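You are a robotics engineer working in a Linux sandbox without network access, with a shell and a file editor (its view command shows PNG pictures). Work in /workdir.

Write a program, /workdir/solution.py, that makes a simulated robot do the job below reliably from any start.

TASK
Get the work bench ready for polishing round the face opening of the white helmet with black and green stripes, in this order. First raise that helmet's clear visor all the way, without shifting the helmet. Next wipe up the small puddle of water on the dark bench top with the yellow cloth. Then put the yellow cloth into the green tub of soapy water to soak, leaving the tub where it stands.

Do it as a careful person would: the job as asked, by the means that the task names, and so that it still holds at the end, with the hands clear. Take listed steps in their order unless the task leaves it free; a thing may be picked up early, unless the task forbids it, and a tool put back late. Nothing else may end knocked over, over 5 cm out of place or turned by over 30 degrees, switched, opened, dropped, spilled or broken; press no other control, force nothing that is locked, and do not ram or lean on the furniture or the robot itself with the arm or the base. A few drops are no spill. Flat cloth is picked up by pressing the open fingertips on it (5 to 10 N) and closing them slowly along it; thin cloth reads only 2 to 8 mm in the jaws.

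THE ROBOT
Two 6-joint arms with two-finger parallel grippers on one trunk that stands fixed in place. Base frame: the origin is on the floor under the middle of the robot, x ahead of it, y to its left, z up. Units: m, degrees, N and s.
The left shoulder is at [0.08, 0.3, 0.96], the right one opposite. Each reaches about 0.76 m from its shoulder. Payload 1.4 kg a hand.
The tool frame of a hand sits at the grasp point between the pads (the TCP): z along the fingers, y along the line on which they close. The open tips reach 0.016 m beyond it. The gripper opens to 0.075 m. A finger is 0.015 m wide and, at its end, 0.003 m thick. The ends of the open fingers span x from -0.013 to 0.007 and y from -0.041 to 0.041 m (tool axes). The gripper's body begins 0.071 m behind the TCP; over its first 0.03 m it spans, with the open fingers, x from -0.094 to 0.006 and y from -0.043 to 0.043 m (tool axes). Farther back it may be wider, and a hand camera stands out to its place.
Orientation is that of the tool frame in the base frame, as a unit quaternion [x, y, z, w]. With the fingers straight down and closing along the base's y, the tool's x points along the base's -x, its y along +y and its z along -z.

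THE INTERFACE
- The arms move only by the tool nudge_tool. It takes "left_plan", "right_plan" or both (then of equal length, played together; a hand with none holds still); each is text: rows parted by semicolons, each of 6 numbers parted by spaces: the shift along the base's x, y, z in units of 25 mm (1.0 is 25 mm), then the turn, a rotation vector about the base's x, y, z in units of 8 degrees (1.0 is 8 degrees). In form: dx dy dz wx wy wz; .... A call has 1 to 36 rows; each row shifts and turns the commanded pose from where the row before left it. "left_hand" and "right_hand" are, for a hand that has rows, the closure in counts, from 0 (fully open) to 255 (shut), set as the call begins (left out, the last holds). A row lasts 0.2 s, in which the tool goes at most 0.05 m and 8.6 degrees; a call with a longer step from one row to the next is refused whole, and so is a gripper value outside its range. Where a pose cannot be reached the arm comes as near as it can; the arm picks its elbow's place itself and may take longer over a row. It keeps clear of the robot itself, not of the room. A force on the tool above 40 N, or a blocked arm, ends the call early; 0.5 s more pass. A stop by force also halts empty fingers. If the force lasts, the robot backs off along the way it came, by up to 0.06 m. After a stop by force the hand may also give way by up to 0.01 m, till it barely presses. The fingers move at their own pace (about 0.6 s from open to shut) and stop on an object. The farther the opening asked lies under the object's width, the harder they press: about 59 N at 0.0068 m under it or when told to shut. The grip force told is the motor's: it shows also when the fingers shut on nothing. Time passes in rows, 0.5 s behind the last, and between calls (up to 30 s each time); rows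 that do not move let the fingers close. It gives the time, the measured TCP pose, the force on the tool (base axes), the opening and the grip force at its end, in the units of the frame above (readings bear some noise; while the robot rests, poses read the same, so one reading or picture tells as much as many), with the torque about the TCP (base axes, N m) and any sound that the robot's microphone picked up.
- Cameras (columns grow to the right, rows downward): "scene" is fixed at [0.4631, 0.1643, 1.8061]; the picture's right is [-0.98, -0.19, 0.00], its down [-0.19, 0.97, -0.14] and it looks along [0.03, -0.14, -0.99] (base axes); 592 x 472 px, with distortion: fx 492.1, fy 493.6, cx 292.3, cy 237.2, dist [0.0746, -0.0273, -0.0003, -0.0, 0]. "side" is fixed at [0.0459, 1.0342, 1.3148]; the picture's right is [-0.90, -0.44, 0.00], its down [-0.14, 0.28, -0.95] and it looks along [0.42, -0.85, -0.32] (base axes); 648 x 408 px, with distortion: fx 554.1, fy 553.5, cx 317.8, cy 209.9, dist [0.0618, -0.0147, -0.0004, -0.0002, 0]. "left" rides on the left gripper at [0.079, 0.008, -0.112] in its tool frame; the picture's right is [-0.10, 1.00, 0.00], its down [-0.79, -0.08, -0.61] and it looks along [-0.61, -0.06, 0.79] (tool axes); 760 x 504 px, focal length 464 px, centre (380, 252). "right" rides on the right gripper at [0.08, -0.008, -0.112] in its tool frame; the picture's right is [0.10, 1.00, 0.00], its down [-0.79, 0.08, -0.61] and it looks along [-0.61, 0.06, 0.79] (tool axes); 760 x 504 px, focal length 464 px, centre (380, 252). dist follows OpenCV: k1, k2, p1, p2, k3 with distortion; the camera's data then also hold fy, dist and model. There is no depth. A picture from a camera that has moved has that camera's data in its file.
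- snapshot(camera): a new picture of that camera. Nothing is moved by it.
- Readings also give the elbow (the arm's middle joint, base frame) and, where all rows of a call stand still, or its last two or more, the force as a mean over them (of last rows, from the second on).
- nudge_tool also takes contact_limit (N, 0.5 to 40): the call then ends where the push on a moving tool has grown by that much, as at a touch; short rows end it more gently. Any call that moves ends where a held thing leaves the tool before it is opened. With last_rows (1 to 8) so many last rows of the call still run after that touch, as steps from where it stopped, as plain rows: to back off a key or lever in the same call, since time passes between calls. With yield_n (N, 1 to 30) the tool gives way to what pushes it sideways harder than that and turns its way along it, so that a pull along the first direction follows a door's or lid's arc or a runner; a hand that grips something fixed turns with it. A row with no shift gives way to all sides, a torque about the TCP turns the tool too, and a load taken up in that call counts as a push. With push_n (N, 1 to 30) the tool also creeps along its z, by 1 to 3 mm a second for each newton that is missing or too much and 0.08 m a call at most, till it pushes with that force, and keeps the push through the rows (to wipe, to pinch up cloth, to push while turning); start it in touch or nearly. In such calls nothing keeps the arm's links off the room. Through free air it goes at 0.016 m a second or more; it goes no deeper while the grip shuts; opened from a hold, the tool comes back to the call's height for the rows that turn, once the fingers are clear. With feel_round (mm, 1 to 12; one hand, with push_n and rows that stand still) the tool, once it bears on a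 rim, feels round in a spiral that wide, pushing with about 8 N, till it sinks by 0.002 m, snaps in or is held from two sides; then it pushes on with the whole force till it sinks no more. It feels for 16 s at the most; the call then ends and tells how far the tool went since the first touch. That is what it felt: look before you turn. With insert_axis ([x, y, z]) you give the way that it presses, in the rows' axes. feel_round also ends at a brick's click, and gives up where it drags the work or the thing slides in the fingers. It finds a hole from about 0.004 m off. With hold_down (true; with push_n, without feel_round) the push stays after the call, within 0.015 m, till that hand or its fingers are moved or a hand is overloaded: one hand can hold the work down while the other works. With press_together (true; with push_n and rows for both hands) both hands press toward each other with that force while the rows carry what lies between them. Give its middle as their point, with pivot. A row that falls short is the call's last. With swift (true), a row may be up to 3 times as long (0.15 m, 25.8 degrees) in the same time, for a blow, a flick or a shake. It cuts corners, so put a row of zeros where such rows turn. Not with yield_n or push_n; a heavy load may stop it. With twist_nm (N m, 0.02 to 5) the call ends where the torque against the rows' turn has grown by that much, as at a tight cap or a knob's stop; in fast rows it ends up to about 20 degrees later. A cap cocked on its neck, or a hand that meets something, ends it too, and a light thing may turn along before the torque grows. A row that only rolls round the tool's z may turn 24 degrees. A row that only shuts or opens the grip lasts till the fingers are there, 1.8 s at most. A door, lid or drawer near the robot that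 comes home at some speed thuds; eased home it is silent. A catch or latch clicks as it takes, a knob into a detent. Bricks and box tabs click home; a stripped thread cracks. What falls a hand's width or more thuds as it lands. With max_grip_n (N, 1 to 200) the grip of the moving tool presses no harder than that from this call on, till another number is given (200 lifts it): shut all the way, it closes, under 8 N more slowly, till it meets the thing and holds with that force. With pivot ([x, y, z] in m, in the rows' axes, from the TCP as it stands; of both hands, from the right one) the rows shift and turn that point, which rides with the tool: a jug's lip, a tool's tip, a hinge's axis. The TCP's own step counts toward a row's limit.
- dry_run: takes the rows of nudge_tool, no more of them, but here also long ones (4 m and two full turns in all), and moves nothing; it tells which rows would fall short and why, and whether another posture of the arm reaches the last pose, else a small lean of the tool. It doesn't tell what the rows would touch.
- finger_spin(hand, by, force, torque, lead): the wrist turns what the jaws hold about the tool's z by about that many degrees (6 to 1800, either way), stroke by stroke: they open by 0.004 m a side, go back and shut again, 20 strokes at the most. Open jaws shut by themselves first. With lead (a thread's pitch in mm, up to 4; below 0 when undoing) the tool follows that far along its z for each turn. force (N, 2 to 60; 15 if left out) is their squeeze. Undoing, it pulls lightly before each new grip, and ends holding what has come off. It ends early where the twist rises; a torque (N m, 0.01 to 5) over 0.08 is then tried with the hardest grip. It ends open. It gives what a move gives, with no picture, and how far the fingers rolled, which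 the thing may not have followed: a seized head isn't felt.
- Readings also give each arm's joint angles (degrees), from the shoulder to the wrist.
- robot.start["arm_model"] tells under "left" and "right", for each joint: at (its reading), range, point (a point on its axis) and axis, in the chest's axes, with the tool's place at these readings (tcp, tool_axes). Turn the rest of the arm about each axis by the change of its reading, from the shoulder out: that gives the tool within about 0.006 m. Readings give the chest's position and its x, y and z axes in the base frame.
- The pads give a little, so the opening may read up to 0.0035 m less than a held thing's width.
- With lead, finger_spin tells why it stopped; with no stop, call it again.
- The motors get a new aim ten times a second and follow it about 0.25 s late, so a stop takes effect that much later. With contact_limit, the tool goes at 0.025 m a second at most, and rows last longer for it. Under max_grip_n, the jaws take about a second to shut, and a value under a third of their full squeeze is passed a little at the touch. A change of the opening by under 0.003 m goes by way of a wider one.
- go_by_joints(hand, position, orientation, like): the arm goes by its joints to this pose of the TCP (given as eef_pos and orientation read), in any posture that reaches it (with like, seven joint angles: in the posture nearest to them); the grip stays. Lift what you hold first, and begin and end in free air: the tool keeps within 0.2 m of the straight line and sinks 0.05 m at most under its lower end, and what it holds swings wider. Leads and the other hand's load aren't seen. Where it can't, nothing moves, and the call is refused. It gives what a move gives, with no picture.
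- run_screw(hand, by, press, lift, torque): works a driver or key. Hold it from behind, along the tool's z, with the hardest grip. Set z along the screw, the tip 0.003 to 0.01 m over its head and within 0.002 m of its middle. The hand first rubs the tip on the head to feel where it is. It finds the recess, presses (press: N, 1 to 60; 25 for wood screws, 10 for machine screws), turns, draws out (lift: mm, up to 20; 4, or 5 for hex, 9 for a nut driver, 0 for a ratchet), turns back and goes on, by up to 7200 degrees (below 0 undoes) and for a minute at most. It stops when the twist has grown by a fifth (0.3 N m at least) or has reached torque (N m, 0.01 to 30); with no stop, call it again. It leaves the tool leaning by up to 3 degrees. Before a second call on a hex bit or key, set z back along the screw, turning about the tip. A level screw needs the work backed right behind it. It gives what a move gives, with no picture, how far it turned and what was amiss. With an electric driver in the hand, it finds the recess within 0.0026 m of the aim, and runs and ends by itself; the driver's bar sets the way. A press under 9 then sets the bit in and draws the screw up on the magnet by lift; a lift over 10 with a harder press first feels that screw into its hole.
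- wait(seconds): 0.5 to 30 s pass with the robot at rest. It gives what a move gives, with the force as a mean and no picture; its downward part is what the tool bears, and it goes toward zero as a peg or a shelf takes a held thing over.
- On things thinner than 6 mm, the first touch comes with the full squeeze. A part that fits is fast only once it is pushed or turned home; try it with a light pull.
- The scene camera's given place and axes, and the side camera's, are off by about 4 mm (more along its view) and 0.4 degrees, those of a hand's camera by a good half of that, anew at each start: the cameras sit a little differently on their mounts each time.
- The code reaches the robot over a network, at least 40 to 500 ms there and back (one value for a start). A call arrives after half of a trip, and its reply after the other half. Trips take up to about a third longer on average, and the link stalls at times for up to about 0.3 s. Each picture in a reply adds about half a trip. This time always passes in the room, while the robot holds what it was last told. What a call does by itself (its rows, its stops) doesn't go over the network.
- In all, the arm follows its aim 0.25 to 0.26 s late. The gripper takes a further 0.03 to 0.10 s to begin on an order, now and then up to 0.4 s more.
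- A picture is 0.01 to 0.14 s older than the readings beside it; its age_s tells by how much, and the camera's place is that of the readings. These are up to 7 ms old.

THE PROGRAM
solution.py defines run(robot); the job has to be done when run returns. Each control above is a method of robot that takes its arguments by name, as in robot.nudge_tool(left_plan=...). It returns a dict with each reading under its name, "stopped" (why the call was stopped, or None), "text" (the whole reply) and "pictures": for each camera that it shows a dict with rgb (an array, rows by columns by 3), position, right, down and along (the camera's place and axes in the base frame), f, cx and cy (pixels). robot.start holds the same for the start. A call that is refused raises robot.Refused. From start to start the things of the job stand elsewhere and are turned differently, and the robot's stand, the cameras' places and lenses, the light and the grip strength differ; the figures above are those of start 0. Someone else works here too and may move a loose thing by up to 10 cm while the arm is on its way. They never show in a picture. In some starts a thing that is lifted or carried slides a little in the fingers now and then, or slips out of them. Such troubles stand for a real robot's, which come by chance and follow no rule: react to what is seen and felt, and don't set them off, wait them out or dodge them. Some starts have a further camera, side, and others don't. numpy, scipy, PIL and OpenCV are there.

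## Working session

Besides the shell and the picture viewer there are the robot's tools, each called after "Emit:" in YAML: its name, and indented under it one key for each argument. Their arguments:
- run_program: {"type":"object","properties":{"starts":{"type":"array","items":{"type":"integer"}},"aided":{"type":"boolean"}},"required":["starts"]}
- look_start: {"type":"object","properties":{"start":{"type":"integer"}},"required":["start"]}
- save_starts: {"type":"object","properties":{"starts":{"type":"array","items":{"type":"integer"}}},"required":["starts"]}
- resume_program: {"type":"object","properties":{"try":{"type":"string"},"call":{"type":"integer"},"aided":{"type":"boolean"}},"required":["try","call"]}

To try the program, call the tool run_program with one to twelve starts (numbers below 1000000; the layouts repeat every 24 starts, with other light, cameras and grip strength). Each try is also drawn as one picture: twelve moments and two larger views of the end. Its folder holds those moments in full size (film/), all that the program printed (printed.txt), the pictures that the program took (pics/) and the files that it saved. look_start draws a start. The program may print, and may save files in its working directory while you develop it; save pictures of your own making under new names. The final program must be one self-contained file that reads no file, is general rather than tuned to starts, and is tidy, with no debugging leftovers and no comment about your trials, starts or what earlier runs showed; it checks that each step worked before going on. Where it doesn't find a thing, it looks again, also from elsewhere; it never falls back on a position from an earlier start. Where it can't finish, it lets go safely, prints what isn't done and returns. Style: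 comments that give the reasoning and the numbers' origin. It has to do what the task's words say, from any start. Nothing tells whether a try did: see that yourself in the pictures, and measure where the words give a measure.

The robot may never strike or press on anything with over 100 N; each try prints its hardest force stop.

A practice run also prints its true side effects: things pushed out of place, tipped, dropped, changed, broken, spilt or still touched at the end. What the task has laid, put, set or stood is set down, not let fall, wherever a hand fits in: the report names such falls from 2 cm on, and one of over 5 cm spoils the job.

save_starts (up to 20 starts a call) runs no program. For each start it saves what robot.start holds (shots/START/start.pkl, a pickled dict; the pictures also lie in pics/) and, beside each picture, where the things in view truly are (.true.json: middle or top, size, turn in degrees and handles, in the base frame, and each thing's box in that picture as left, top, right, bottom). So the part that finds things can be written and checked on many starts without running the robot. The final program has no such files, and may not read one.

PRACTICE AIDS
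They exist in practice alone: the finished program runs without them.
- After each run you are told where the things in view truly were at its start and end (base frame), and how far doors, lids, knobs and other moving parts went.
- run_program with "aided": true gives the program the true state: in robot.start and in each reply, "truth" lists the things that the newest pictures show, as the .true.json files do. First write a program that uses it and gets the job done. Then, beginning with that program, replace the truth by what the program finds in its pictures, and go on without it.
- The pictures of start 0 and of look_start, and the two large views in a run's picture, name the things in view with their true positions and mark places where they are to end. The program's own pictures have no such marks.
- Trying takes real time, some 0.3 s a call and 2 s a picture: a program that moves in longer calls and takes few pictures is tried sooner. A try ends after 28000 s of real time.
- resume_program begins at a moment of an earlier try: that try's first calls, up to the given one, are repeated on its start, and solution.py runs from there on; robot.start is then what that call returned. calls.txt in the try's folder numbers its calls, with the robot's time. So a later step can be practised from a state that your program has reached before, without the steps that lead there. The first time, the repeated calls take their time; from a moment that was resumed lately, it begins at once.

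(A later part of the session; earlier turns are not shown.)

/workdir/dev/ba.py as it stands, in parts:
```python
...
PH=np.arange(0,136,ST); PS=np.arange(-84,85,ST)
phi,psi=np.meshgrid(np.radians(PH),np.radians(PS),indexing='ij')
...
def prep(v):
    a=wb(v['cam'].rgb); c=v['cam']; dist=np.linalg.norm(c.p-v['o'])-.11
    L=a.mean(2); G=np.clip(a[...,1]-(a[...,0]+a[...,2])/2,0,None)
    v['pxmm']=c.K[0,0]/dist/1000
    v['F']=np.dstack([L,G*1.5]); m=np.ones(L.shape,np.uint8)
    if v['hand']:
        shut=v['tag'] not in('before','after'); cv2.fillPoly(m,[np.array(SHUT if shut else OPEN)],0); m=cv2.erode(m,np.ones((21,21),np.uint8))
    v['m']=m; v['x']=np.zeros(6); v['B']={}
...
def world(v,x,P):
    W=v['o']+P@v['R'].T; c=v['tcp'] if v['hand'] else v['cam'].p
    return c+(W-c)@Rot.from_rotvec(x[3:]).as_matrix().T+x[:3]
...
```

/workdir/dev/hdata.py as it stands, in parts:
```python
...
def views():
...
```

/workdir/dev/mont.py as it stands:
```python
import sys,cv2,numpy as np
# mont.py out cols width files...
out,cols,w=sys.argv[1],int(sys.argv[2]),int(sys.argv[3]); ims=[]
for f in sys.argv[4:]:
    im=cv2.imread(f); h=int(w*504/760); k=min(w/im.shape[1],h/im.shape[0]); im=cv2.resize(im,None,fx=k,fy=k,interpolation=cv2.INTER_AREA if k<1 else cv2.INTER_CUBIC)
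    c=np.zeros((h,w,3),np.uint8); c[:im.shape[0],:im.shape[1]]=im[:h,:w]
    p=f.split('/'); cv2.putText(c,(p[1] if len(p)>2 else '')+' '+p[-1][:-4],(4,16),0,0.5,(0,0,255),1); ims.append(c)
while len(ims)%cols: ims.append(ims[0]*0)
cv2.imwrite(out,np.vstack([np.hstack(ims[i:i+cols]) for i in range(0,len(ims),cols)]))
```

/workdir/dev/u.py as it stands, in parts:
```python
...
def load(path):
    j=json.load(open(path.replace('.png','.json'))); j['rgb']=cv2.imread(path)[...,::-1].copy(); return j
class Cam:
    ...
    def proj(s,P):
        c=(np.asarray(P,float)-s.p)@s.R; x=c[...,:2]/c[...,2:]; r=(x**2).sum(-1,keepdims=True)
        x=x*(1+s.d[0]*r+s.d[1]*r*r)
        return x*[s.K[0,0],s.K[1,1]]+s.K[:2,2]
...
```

View /workdir/dev/z.png

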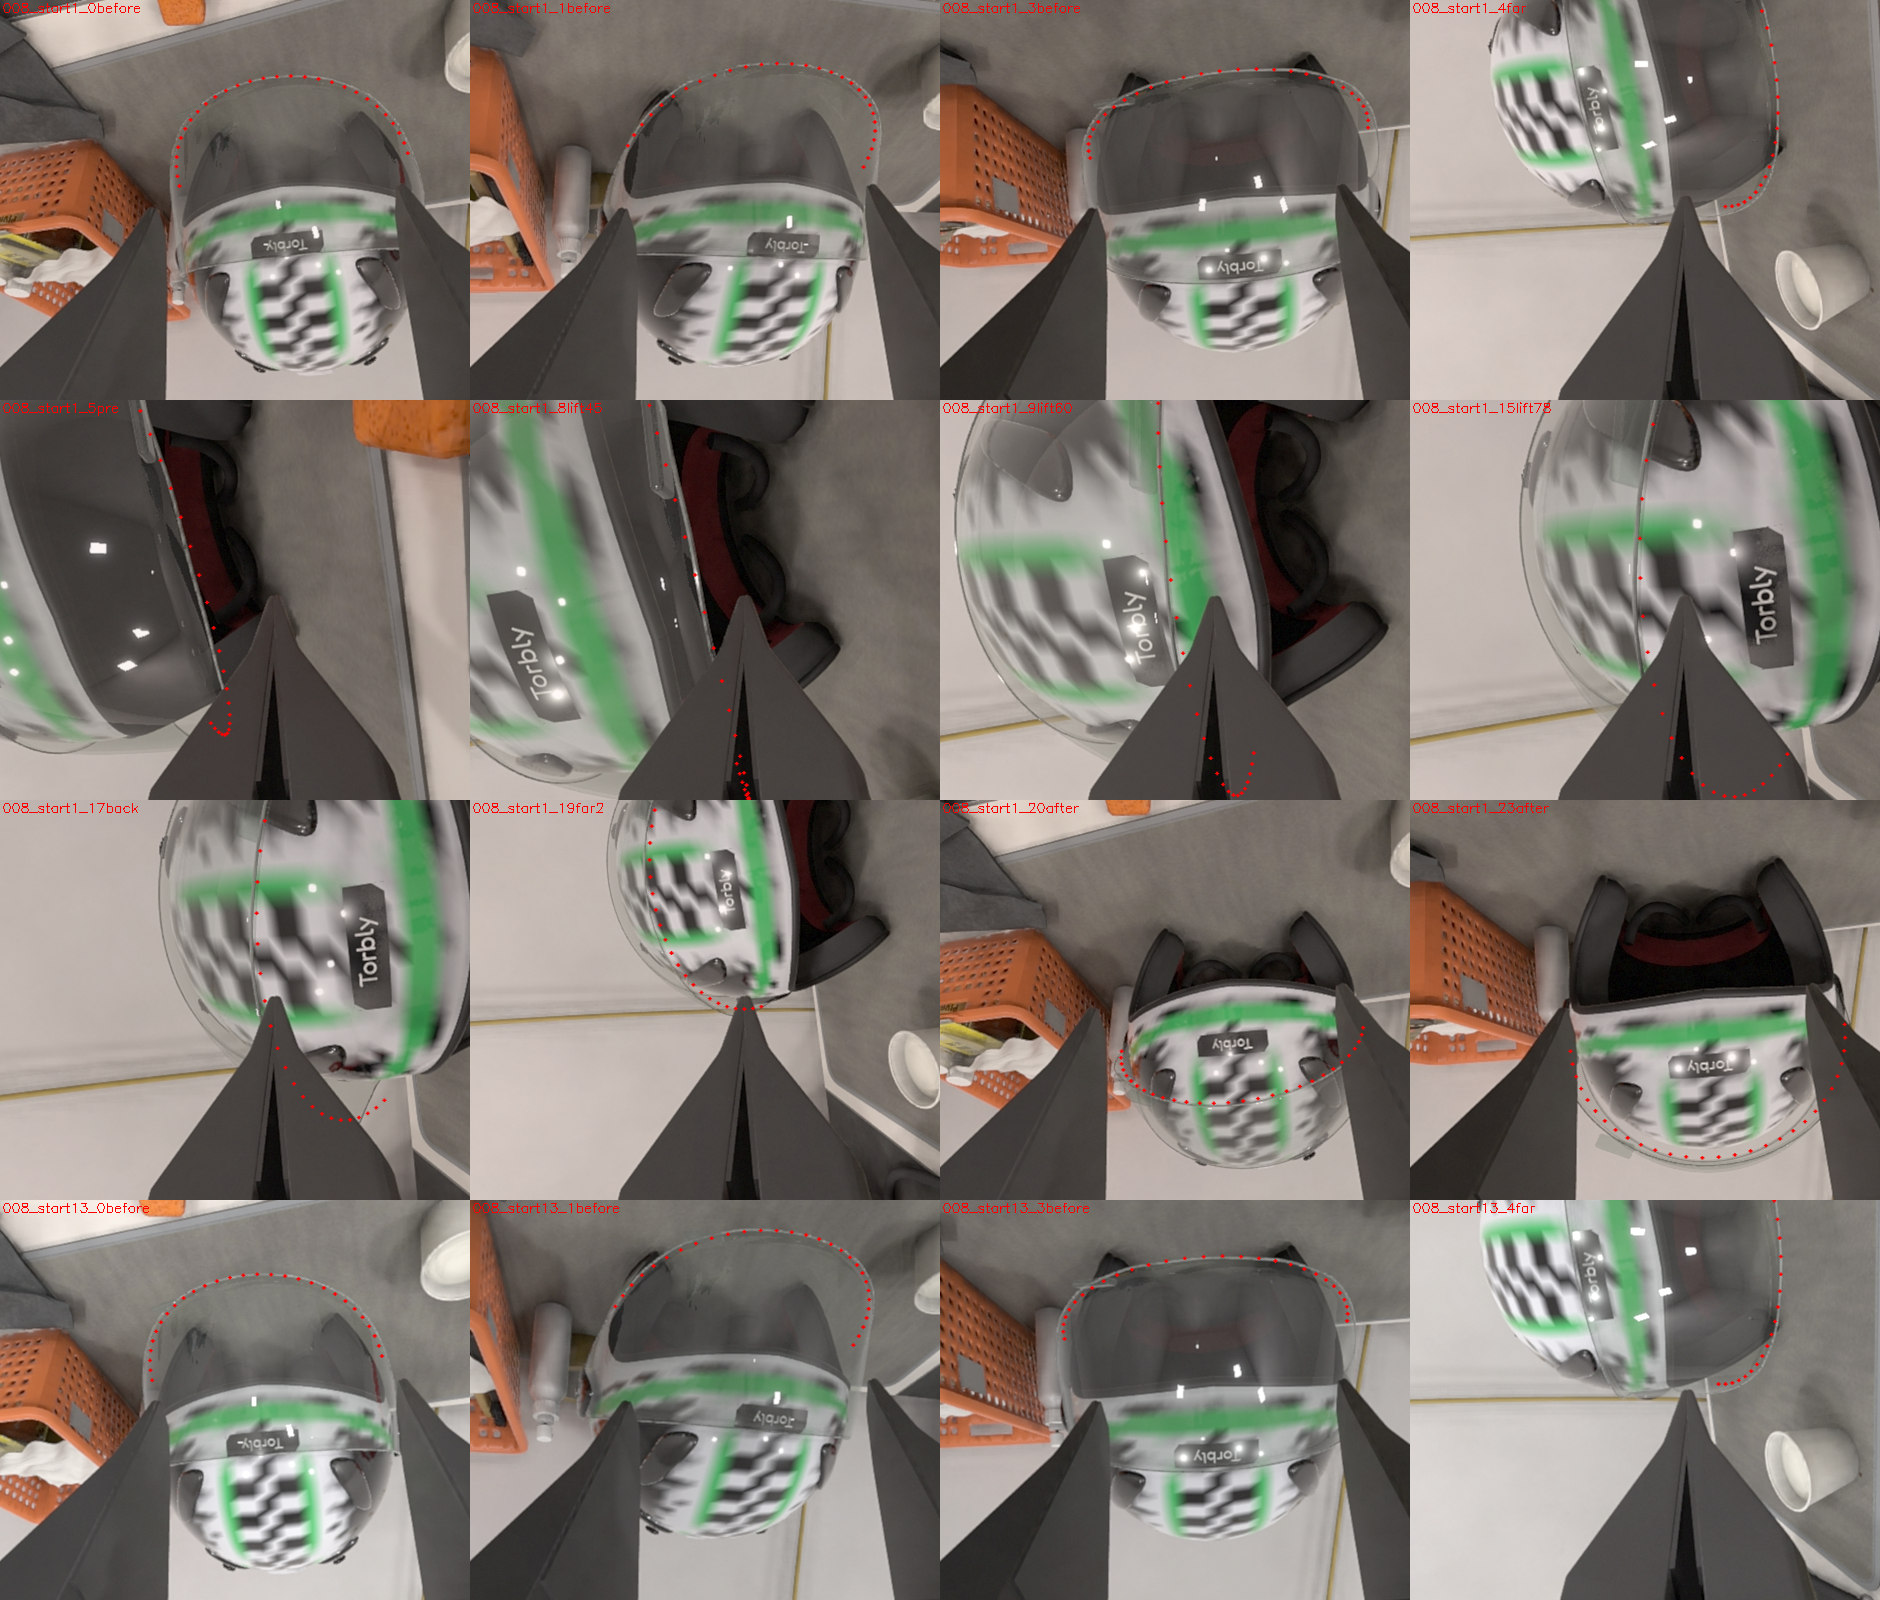

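```bash
cd /workdir/dev; cat > t7.py <<'E'
from ba import *
from scipy.optimize import minimize
d=pickle.load(open('ba2.pkl','rb')); V=[v for v in views() if v['hand']]
for v in V:
    prep(v); v['x'],v['rms'],v['ok']=d['X'][v['name']]
    L=np.sqrt(v['F'][...,0]+10); v['Rg']=np.minimum(np.abs(cv2.GaussianBlur(L,(0,0),.8)-cv2.GaussianBlur(L,(0,0),1.8)),.25); del v['F']
V=[v for v in V if v['ok'] and v['rms']<.08]; print(len(V))
a=np.radians(np.linspace(-55,55,111))
def curve(p): return np.c_[p[0]*np.cos(a)**p[1],p[2]*np.sin(a),p[3]+p[4]*np.sin(a)**2+p[5]*np.sin(a)**4]
def score(v,E,ang,key):
    uv=v['cam'].proj(world(v,v['x'],E@Rot.from_euler('y',-ang,degrees=True).as_matrix().T)); h,w=v['m'].shape
    ok=(uv[:,0]>1)&(uv[:,0]<w-2)&(uv[:,1]>1)&(uv[:,1]<h-2); uv=uv[ok]; uv=uv[v['m'][uv[:,1].astype(int),uv[:,0].astype(int)]>0]
    if len(uv)<8: return 0
    return map_coordinates(v[key],[uv[:,1],uv[:,0]],order=1).mean()
E0=np.c_[.202*np.cos(a)**.8,.122*np.sin(a),np.full(len(a),-.034)]@Rot.from_euler('y',19.8,degrees=True).as_matrix().T
p=np.array([.202,.8,.122,-.034,0,0]); sc=np.array([.002,.05,.004,.002,.004,.004])
for s in (3,1.5):
    for v in V: v['b']=cv2.GaussianBlur(v['Rg'],(0,0),s)
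    r=minimize(lambda x:-np.mean([score(v,curve(p+x*sc),v['visor']-19.8,'b') for v in V]),np.zeros(6),method='Powell',options=dict(maxiter=4,xtol=.05)); p=p+r.x*sc; print(p,r.fun)
A=np.arange(0,85,.25)
for v in V:
    S=np.array([score(v,curve(p),t-19.8,'b') for t in A]); i=S.argmax(); near=np.abs(A-v['visor'])<6; j=np.where(near,S,0).argmax()
    print(v['name'][9:],v['visor'],'near %.1f'%(A[j]-v['visor']),'S %.3f'%S[j],'else %.3f'%np.where(np.abs(A-A[j])>2.5,S,0).max(), '' if i==j else 'GLOBAL %g'%A[i])
E
time python t7.py
```

```text
79
[ 0.2026  0.7351  0.1231 -0.0326 -0.0117  0.0062] -0.16324548
[ 0.2039  0.7123  0.1217 -0.0329 -0.0192  0.0283] -0.17456979
1_0before 19.8 near 0.9 S 0.166 else 0.150 
1_1before 19.8 near 0.7 S 0.165 else 0.144 
1_2before 19.8 near 0.9 S 0.172 else 0.141 
1_3before 19.8 near 0.4 S 0.202 else 0.160 
1_4far 19.8 near 0.2 S 0.187 else 0.156 
1_5pre 19.8 near 0.4 S 0.231 else 0.105 
1_6in 19.8 near 0.7 S 0.226 else 0.087 
1_7lift30 22.7 near 0.3 S 0.221 else 0.077 
1_8lift45 34.9 near -0.1 S 0.223 else 0.097 
1_10lift68 61.1 near 0.1 S 0.204 else 0.124 
1_11lift71 63.5 near 0.0 S 0.207 else 0.109 
1_12lift73 64.6 near 0.2 S 0.209 else 0.106 
1_13lift75 66.8 near -0.0 S 0.204 else 0.110 
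1_14lift76.5 67.9 near 0.1 S 0.201 else 0.108 
1_15lift78 69.4 near 0.1 S 0.204 else 0.102 
1_16down 70.4 near 0.1 S 0.205 else 0.104 
1_17back 70.4 near 0.1 S 0.200 else 0.143 
1_18back2 70.4 near 0.6 S 0.200 else 0.134 
1_19far2 70.4 near 0.6 S 0.195 else 0.160 
1_20after 70.4 near 0.1 S 0.183 else 0.161 
1_21after 70.4 near 0.3 S 0.190 else 0.162 
1_22after 70.4 near 0.3 S 0.195 else 0.162 
1_23after 70.4 near -5.4 S 0.176 else 0.184 GLOBAL 40.5
12_0before 19.8 near 0.7 S 0.217 else 0.186 
12_1far 19.8 near 1.4 S 0.155 else 0.182 GLOBAL 48.75
12_2pre 19.8 near 0.4 S 0.198 else 0.137 
12_3in 19.8 near 0.4 S 0.193 else 0.105 
12_4lift30 21.5 near 1.0 S 0.211 else 0.118 
12_5lift45 29.1 near 0.4 S 0.204 else 0.137 
12_6lift60 49.9 near -0.1 S 0.185 else 0.146 
12_7lift68 62.8 near -0.3 S 0.191 else 0.158 
12_8lift71 65.2 near -0.2 S 0.188 else 0.157 
12_9lift73 66.3 near -0.3 S 0.188 else 0.144 
12_10lift75 68.7 near -0.2 S 0.191 else 0.140 
12_14back 73.8 near 0.5 S 0.138 else 0.159 GLOBAL 51.5
12_15back2 73.8 near 0.5 S 0.145 else 0.161 GLOBAL 56.75
12_16far2 73.8 near 0.5 S 0.164 else 0.200 GLOBAL 53.5
12_17after 73.8 near 1.7 S 0.210 else 0.184 
13_0before 19.8 near 1.2 S 0.170 else 0.165 
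13_1before 19.8 near 0.9 S 0.175 else 0.135 
13_2before 19.8 near 0.9 S 0.172 else 0.144 
13_3before 19.8 near 0.4 S 0.200 else 0.162 
13_4far 19.8 near 0.4 S 0.188 else 0.164 
13_5pre 19.8 near 0.2 S 0.231 else 0.096 
13_6in 19.8 near -0.3 S 0.230 else 0.070 
13_7lift30 22.4 near 0.1 S 0.235 else 0.092 
13_8lift45 32.8 near -0.3 S 0.231 else 0.122 
13_9lift60 48.2 near -0.5 S 0.174 else 0.134 
13_10lift68 59.6 near -0.4 S 0.202 else 0.136 
13_11lift71 62.3 near -0.0 S 0.199 else 0.112 
13_12lift73 63.7 near -0.2 S 0.202 else 0.110 
13_13lift75 65.6 near -0.1 S 0.209 else 0.113 
13_14lift76.5 66.8 near -0.3 S 0.203 else 0.112 
13_15lift78 68.3 near -0.3 S 0.204 else 0.106 
13_16down 69.4 near -0.2 S 0.200 else 0.109 
13_17back 69.4 near -0.2 S 0.194 else 0.162 
13_18back2 69.4 near 0.6 S 0.187 else 0.133 
13_19far2 69.4 near 0.6 S 0.191 else 0.170 
13_20after 69.4 near 0.1 S 0.189 else 0.160 
13_21after 69.4 near -0.2 S 0.173 else 0.157 
13_22after 69.4 near 0.1 S 0.190 else 0.161 
13_23after 69.4 near 0.8 S 0.181 else 0.172 
3_0before 19.8 near 0.7 S 0.203 else 0.178 
3_1far 19.8 near 0.9 S 0.190 else 0.164 
3_2pre 19.8 near 0.2 S 0.233 else 0.141 
3_3in 19.8 near -0.1 S 0.227 else 0.086 
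3_4lift30 23.3 near -0.1 S 0.232 else 0.100 
3_5lift45 31.8 near -0.1 S 0.234 else 0.125 
3_7lift68 64.1 near 0.2 S 0.214 else 0.115 
3_8lift71 66.1 near 0.2 S 0.198 else 0.110 
3_9lift73 67.6 near 0.2 S 0.207 else 0.109 
3_10lift75 70.3 near 0.2 S 0.209 else 0.128 
3_11lift76.5 71.5 near 0.2 S 0.208 else 0.120 
3_12lift78 73.4 near 0.1 S 0.159 else 0.149 
3_13down 73.4 near 0.1 S 0.163 else 0.132 
3_14back 73.0 near 0.2 S 0.161 else 0.138 
3_15back2 73.0 near 0.5 S 0.193 else 0.140 
3_16far2 73.0 near 0.0 S 0.196 else 0.176 
3_17after 73.0 near 1.2 S 0.186 else 0.172 
real	0m31.205s
user	0m27.556s
sys	0m3.263s
```

```bash
cd /workdir/dev; cat > t8.py <<'E'
from ba import *
from scipy.cluster.vq import kmeans2
d=pickle.load(open('ba2.pkl','rb')); T=d['T']; W=d['W2']; print(d['s'])
ok=(d['Wt']>0)&(W>.6); T=T/np.percentile(T[ok,0],96)
C0=np.array([[.12,0],[.3,0],[.5,0],[.7,0],[.95,0],[.4,.45],[.6,.25],[.3,.2]])
C,lab=kmeans2(T[ok],C0,minit='matrix'); print(C.round(2), np.bincount(lab))
ch=np.full(len(T),' '); ch[ok]=np.array(list('#X+-.GgD'))[lab]; ch=ch.reshape(phi.shape)
for p,row in zip(PH[::-1],ch[::-1]): print('%3d'%p,''.join(row))
pickle.dump((C,ch),open('paint.pkl','wb'))
E
python t8.py; ls ../runs/006_start0/pics | head -30; python - <<'E'
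import pickle,numpy as np
st=pickle.load(open('/workdir/shots/0/start.pkl','rb')); m=st['arm_model']['left']
for k,v in m.items(): print(k,v)
E
```

```text
[0.139 0.126 0.135 0.004 0.007]
[[0.13 0.01]
 [0.29 0.02]
 [0.5  0.03]
 [0.74 0.02]
 [0.99 0.04]
 [0.54 0.53]
 [0.76 0.33]
 [0.39 0.27]] [1059  270  192  262  219  109   76  191]
135 ##DDDX##                                  X#########XDD##
132 ##DD+####                                -##########XDD##
129 ##DDX#####                              +X##########XDD##
126 ##DDX######                            ##############DD##
123 ##DDX#######                      XXX+X##############DD##
120 ##DD#########                 -++DXX#XX##############XD##
117 ##DD##########             ---XXXDX###X##############XD##
114 ##D+###########        D+++-.-X++D###################XD##
111 ##D+X############   ##XD-.-+++---gX##################XD##
108 ##D+X#############XXXX+-..-+XX-.-g-XX################XD##
105 ##DD#############XXX+-.g+X+++++XXg.-+XX##############XD##
102 ##DD##############X-...gD#X+--X#XG...-XX#############XD##
 99 ##DD##############+-...GDX++-+++XGg..-+##############XD##
 96 ##DD##############X--..g+-.-X-.-+Gg.--X###############D##
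 93 ##DD##############X-.......-X-.--g...-X###############D##
 90 ##DD##############X+.....+XX--XX-....-X###############D##
 87 ##DD#############X+-....-X#X.+#X-....-+X#############XD##
 84 ##DD#############X-.....-++--X++-....-+X#############XD##
 81 ##DD#############X+-....g..-X-...g...-+##############XD##
 78 ##DD#############XX+-..gg..-X-..gg...+XX#############XD##
 75 ##DD##############X-...gg-------DG...-+X#############+D##
 72 ##DDX#############+....GD##+.-X#DGg..-+##############+D##
 69 ##DD+#############+-+-.GDXX+.+XXDGg.--+#############X+D##
 66 ##XD+##########X#X-....Gg...++..gGg...+X############XDX##
 63 ##XD+##########XXX+-...Gg..-+-..gGg..-+XXX##########+D###
 60 ##XDDX##########X#X+...Gg+++--++DGg..+XXXX##########+D###
 57 ###DDX##########XXX--..GDXX+.-XXDGg.-++XXX#########X+D###
 54 ###DD+X#########XX+....Gg----++-gGg...+XX##########X+D###
 51 ###DD+X#########XXX-...Gg..-X-..gGg..-XXX#########X+DD###
 48 ###DDDDX########XXX+...Gg-.++-.-gGg.-+XXX#########X+DD###
 45 ###XDDD+X######XXXXX-..GDXX+.-XXDG..-XXX#########XDDDD###
 42 ###XDDDD+X####XX#XXX-..GDXX-.+XXGG..-XX#########X+DDDX###
 39 ###XDDGDDXXXXXXX##XX+..gg...+-..gg..+X#########X+DDDDX###
 36 ###XDDGGDD+XXXXX#X++-..gg..-X-..gg..-+X######XXXDDDDDX###
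 33 ###XDDDGGGg-+XXXXX+-.....--+----g....-+X###XX++DDGDDDX###
 30 ###X++DDGGGgD+++XX+--...-X+XXXX++...--+XXXXXDDDGGDDDXX###
 27 ###X++DDgGGGGgg-+++-....+XX+X++X+....-XXX+-DGGGGDDD+X####
 24 ###X++++gDGGGGGGGGg.....---+X++-.....--DDGGGGGGDD+X+X####
 21 ####+-+-+DDggGGGGGGgggGGgggGDggggGggggGGGGGGDgDD++++X####
 18 ###X+---++-.-DDggggGGGGGGGGGGGGGGGGGGGGggGDD+-+X+++-X####
 15 ###X+------.-+--..-DDDDDGGGGGGGGGGDDDD----+++-------X####
 12 ###X+------.--....--++-----------++X++--------------X####
  9 ###X+-------------+++-------------------------------+####
  6 ###++-----++XXXXX########################XXX+++-----+####
  3 ###++----+X##################################XX+----+####
  0                                                          
000_left.json
000_left.png
000_right.json
000_right.png
000_scene.json
000_scene.png
000_side.json
000_side.png
133_side.json
133_side.png
134_left.json
134_left.png
138_side.json
138_side.png
141_side.json
141_side.png
142_left.json
142_left.png
at [0.28, 26.7, 0.0, 93.27, 60.06, 90.37, -0.23]
range [[-148.0, 173.0], [-88.0, 118.0], [0.0, 0.0], [2.0, 175.0], [-88.0, 88.0], [2.0, 178.0], [-118.0, 118.0]]
point [[0.06, 0.3, -0.0409], [0.08, 0.2999, 0.0], [0.08, 0.2999, 0.0], [0.1986, 0.2993, 0.2359], [0.4408, 0.2981, 0.1655], [0.4803, 0.2979, 0.0914], [0.4408, 0.2984, 0.0562]]
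axis [[0.0, 0.0, -1.0], [0.0049, 1.0, 0.0], [0.0, 0.0, 0.0], [0.0049, 1.0, 0.0], [0.0049, 1.0, 0.0], [1.0, -0.0049, -0.0005], [0.0005, -0.0065, 1.0]]
slides [False, False, False, False, False, False, False]
tcp [0.3967, 0.2996, -0.0748]
tool_axes [[-1.0, 0.0089, 0.0005], [0.0089, 0.9999, 0.0065], [-0.0005, 0.0065, -1.0]]
```

```bash
cd /workdir/dev; python mont.py z.png 3 640 ../runs/006_start0/pics/13[38]_side.png ../runs/006_start0/pics/141_side.png ../runs/006_start8/pics/1*_side.png; ls ../runs/006_start8/pics ../runs/007_start0/pics; cat e4.py
```

```text
../runs/006_start8/pics:
000_left.json
000_left.png
000_right.json
000_right.png
000_scene.json
000_scene.png
000_side.json
000_side.png

../runs/007_start0/pics:
000_left.json
000_left.png
000_right.json
000_right.png
000_scene.json
000_scene.png
000_side.json
000_side.png
005_left.json
005_left.png
006_side.json
006_side.png
009_left.json
009_left.png
010_side.json
010_side.png
013_left.json
013_left.png
014_side.json
014_side.png
015_scene.json
015_scene.png
017_left.json
017_left.png
018_side.json
018_side.png
021_left.json
021_left.png
022_side.json
022_side.png
025_left.json
025_left.png
026_side.json
026_side.png
029_left.json
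029_left.png
030_side.json
030_side.png
031_scene.json
031_scene.png
035_left.json
035_left.png
036_side.json
036_side.png
038_left.json
038_left.png
039_side.json
039_side.png
042_left.json
042_left.png
043_side.json
043_side.png
046_left.json
046_left.png
047_side.json
047_side.png
048_scene.json
048_scene.png
051_left.json
051_left.png
052_side.json
052_side.png
054_scene.json
054_scene.png
056_left.json
056_left.png
057_side.json
057_side.png
058_scene.json
058_scene.png
060_left.json
060_left.png
061_side.json
061_side.png
064_left.json
064_left.png
065_side.json
065_side.png
066_scene.json
066_scene.png
068_left.json
068_left.png
069_side.json
069_side.png
070_scene.json
070_scene.png
def run(robot):
    np.set_printoptions(suppress=True,linewidth=160)
    rng=np.random.default_rng(1); K=Kin(robot.start,'left'); log=[]
    cp=np.array(robot.start['left_eef_pos']); cR=Rot.from_quat(robot.start['left_orientation']).as_matrix()
    log.append((cp,cR,{k:v for k,v in robot.start.items() if k!='pictures'}))
    def go(p,R,**kw):
        nonlocal cp,cR
        p=np.array(p,float); w=Rot.from_matrix(R@cR.T).as_rotvec(degrees=True)
        n=max(1,int(np.ceil(max(np.linalg.norm(p-cp)/.03,np.linalg.norm(w)/7))))
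        r=robot.nudge_tool(left_plan=';'.join([' '.join('%.5f'%v for v in np.r_[(p-cp)/.025,w/8]/n)]*n),**kw)
        r2=robot.wait(seconds=.5)
        cp,cR=p,R; log.append((cp,cR,r,r2))
        if r['stopped']: print(r['stopped'])
    def ok(p,R):
        q=np.array(log[-1][2]['left_joint angles'])[K.k]; w=Rot.from_matrix(R@cR.T).as_rotvec()
        for t in np.linspace(0,1,8):
            q,e=K.ik(cp+t*(p-cp),Rot.from_rotvec(w*t).as_matrix()@cR,q)
            if t>.3 and (e>5e-4 or (q-K.lim[:,0]).min()<4 or (K.lim[:,1]-q).min()<4 or q[2]<25): return False
        return True
    go(cp+[0,0,.06],cR)
    for i in range(50):
        while True:
            if i%3==2: p=cp+rng.normal(0,.008,3); R=Rot.from_rotvec(rng.normal(0,.02,3)).as_matrix()@cR
            else:
                p=np.array([rng.uniform(.35,.6),rng.uniform(.1,.35),rng.uniform(.93,1.08)]); R=tool(np.degrees(np.arctan2(p[1]-.3,p[0]-.06))+rng.normal(0,10),rng.uniform(0,80),rng.uniform(-95,95))
            if ok(p,R): break
        go(p,R)
    pickle.dump(log,open('log.pkl','wb'))
    if robot.start['pictures']['side']['position'][1]>0:
        go([.45,.3,1.1],tool(0,70,0))
        go([.4,.5,1.2],tool(20,80,0),left_hand=0); robot.snapshot(camera='side');robot.snapshot(camera='left')
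        go([.4,.5,1.2],tool(20,80,90)); robot.snapshot(camera='side')
        go([.4,.5,1.2],tool(20,80,90),left_hand=255); robot.snapshot(camera='side');robot.snapshot(camera='left')
        pickle.dump(log,open('log.pkl','wb'))[ WARN:0@0.132] global loadsave.cpp:275 findDecoder imread_('../runs/006_start8/pics/1*_side.png'): can't open/read file: check file path/integrity
Traceback (most recent call last):
  File "/workdir/dev/mont.py", line 5, in <module>
    im=cv2.imread(f); h=int(w*504/760); k=min(w/im.shape[1],h/im.shape[0]); im=cv2.resize(im,None,fx=k,fy=k,interpolation=cv2.INTER_AREA if k<1 else cv2.INTER_CUBIC)
                                                ^^^^^^^^
AttributeError: 'NoneType' object has no attribute 'shape'
```

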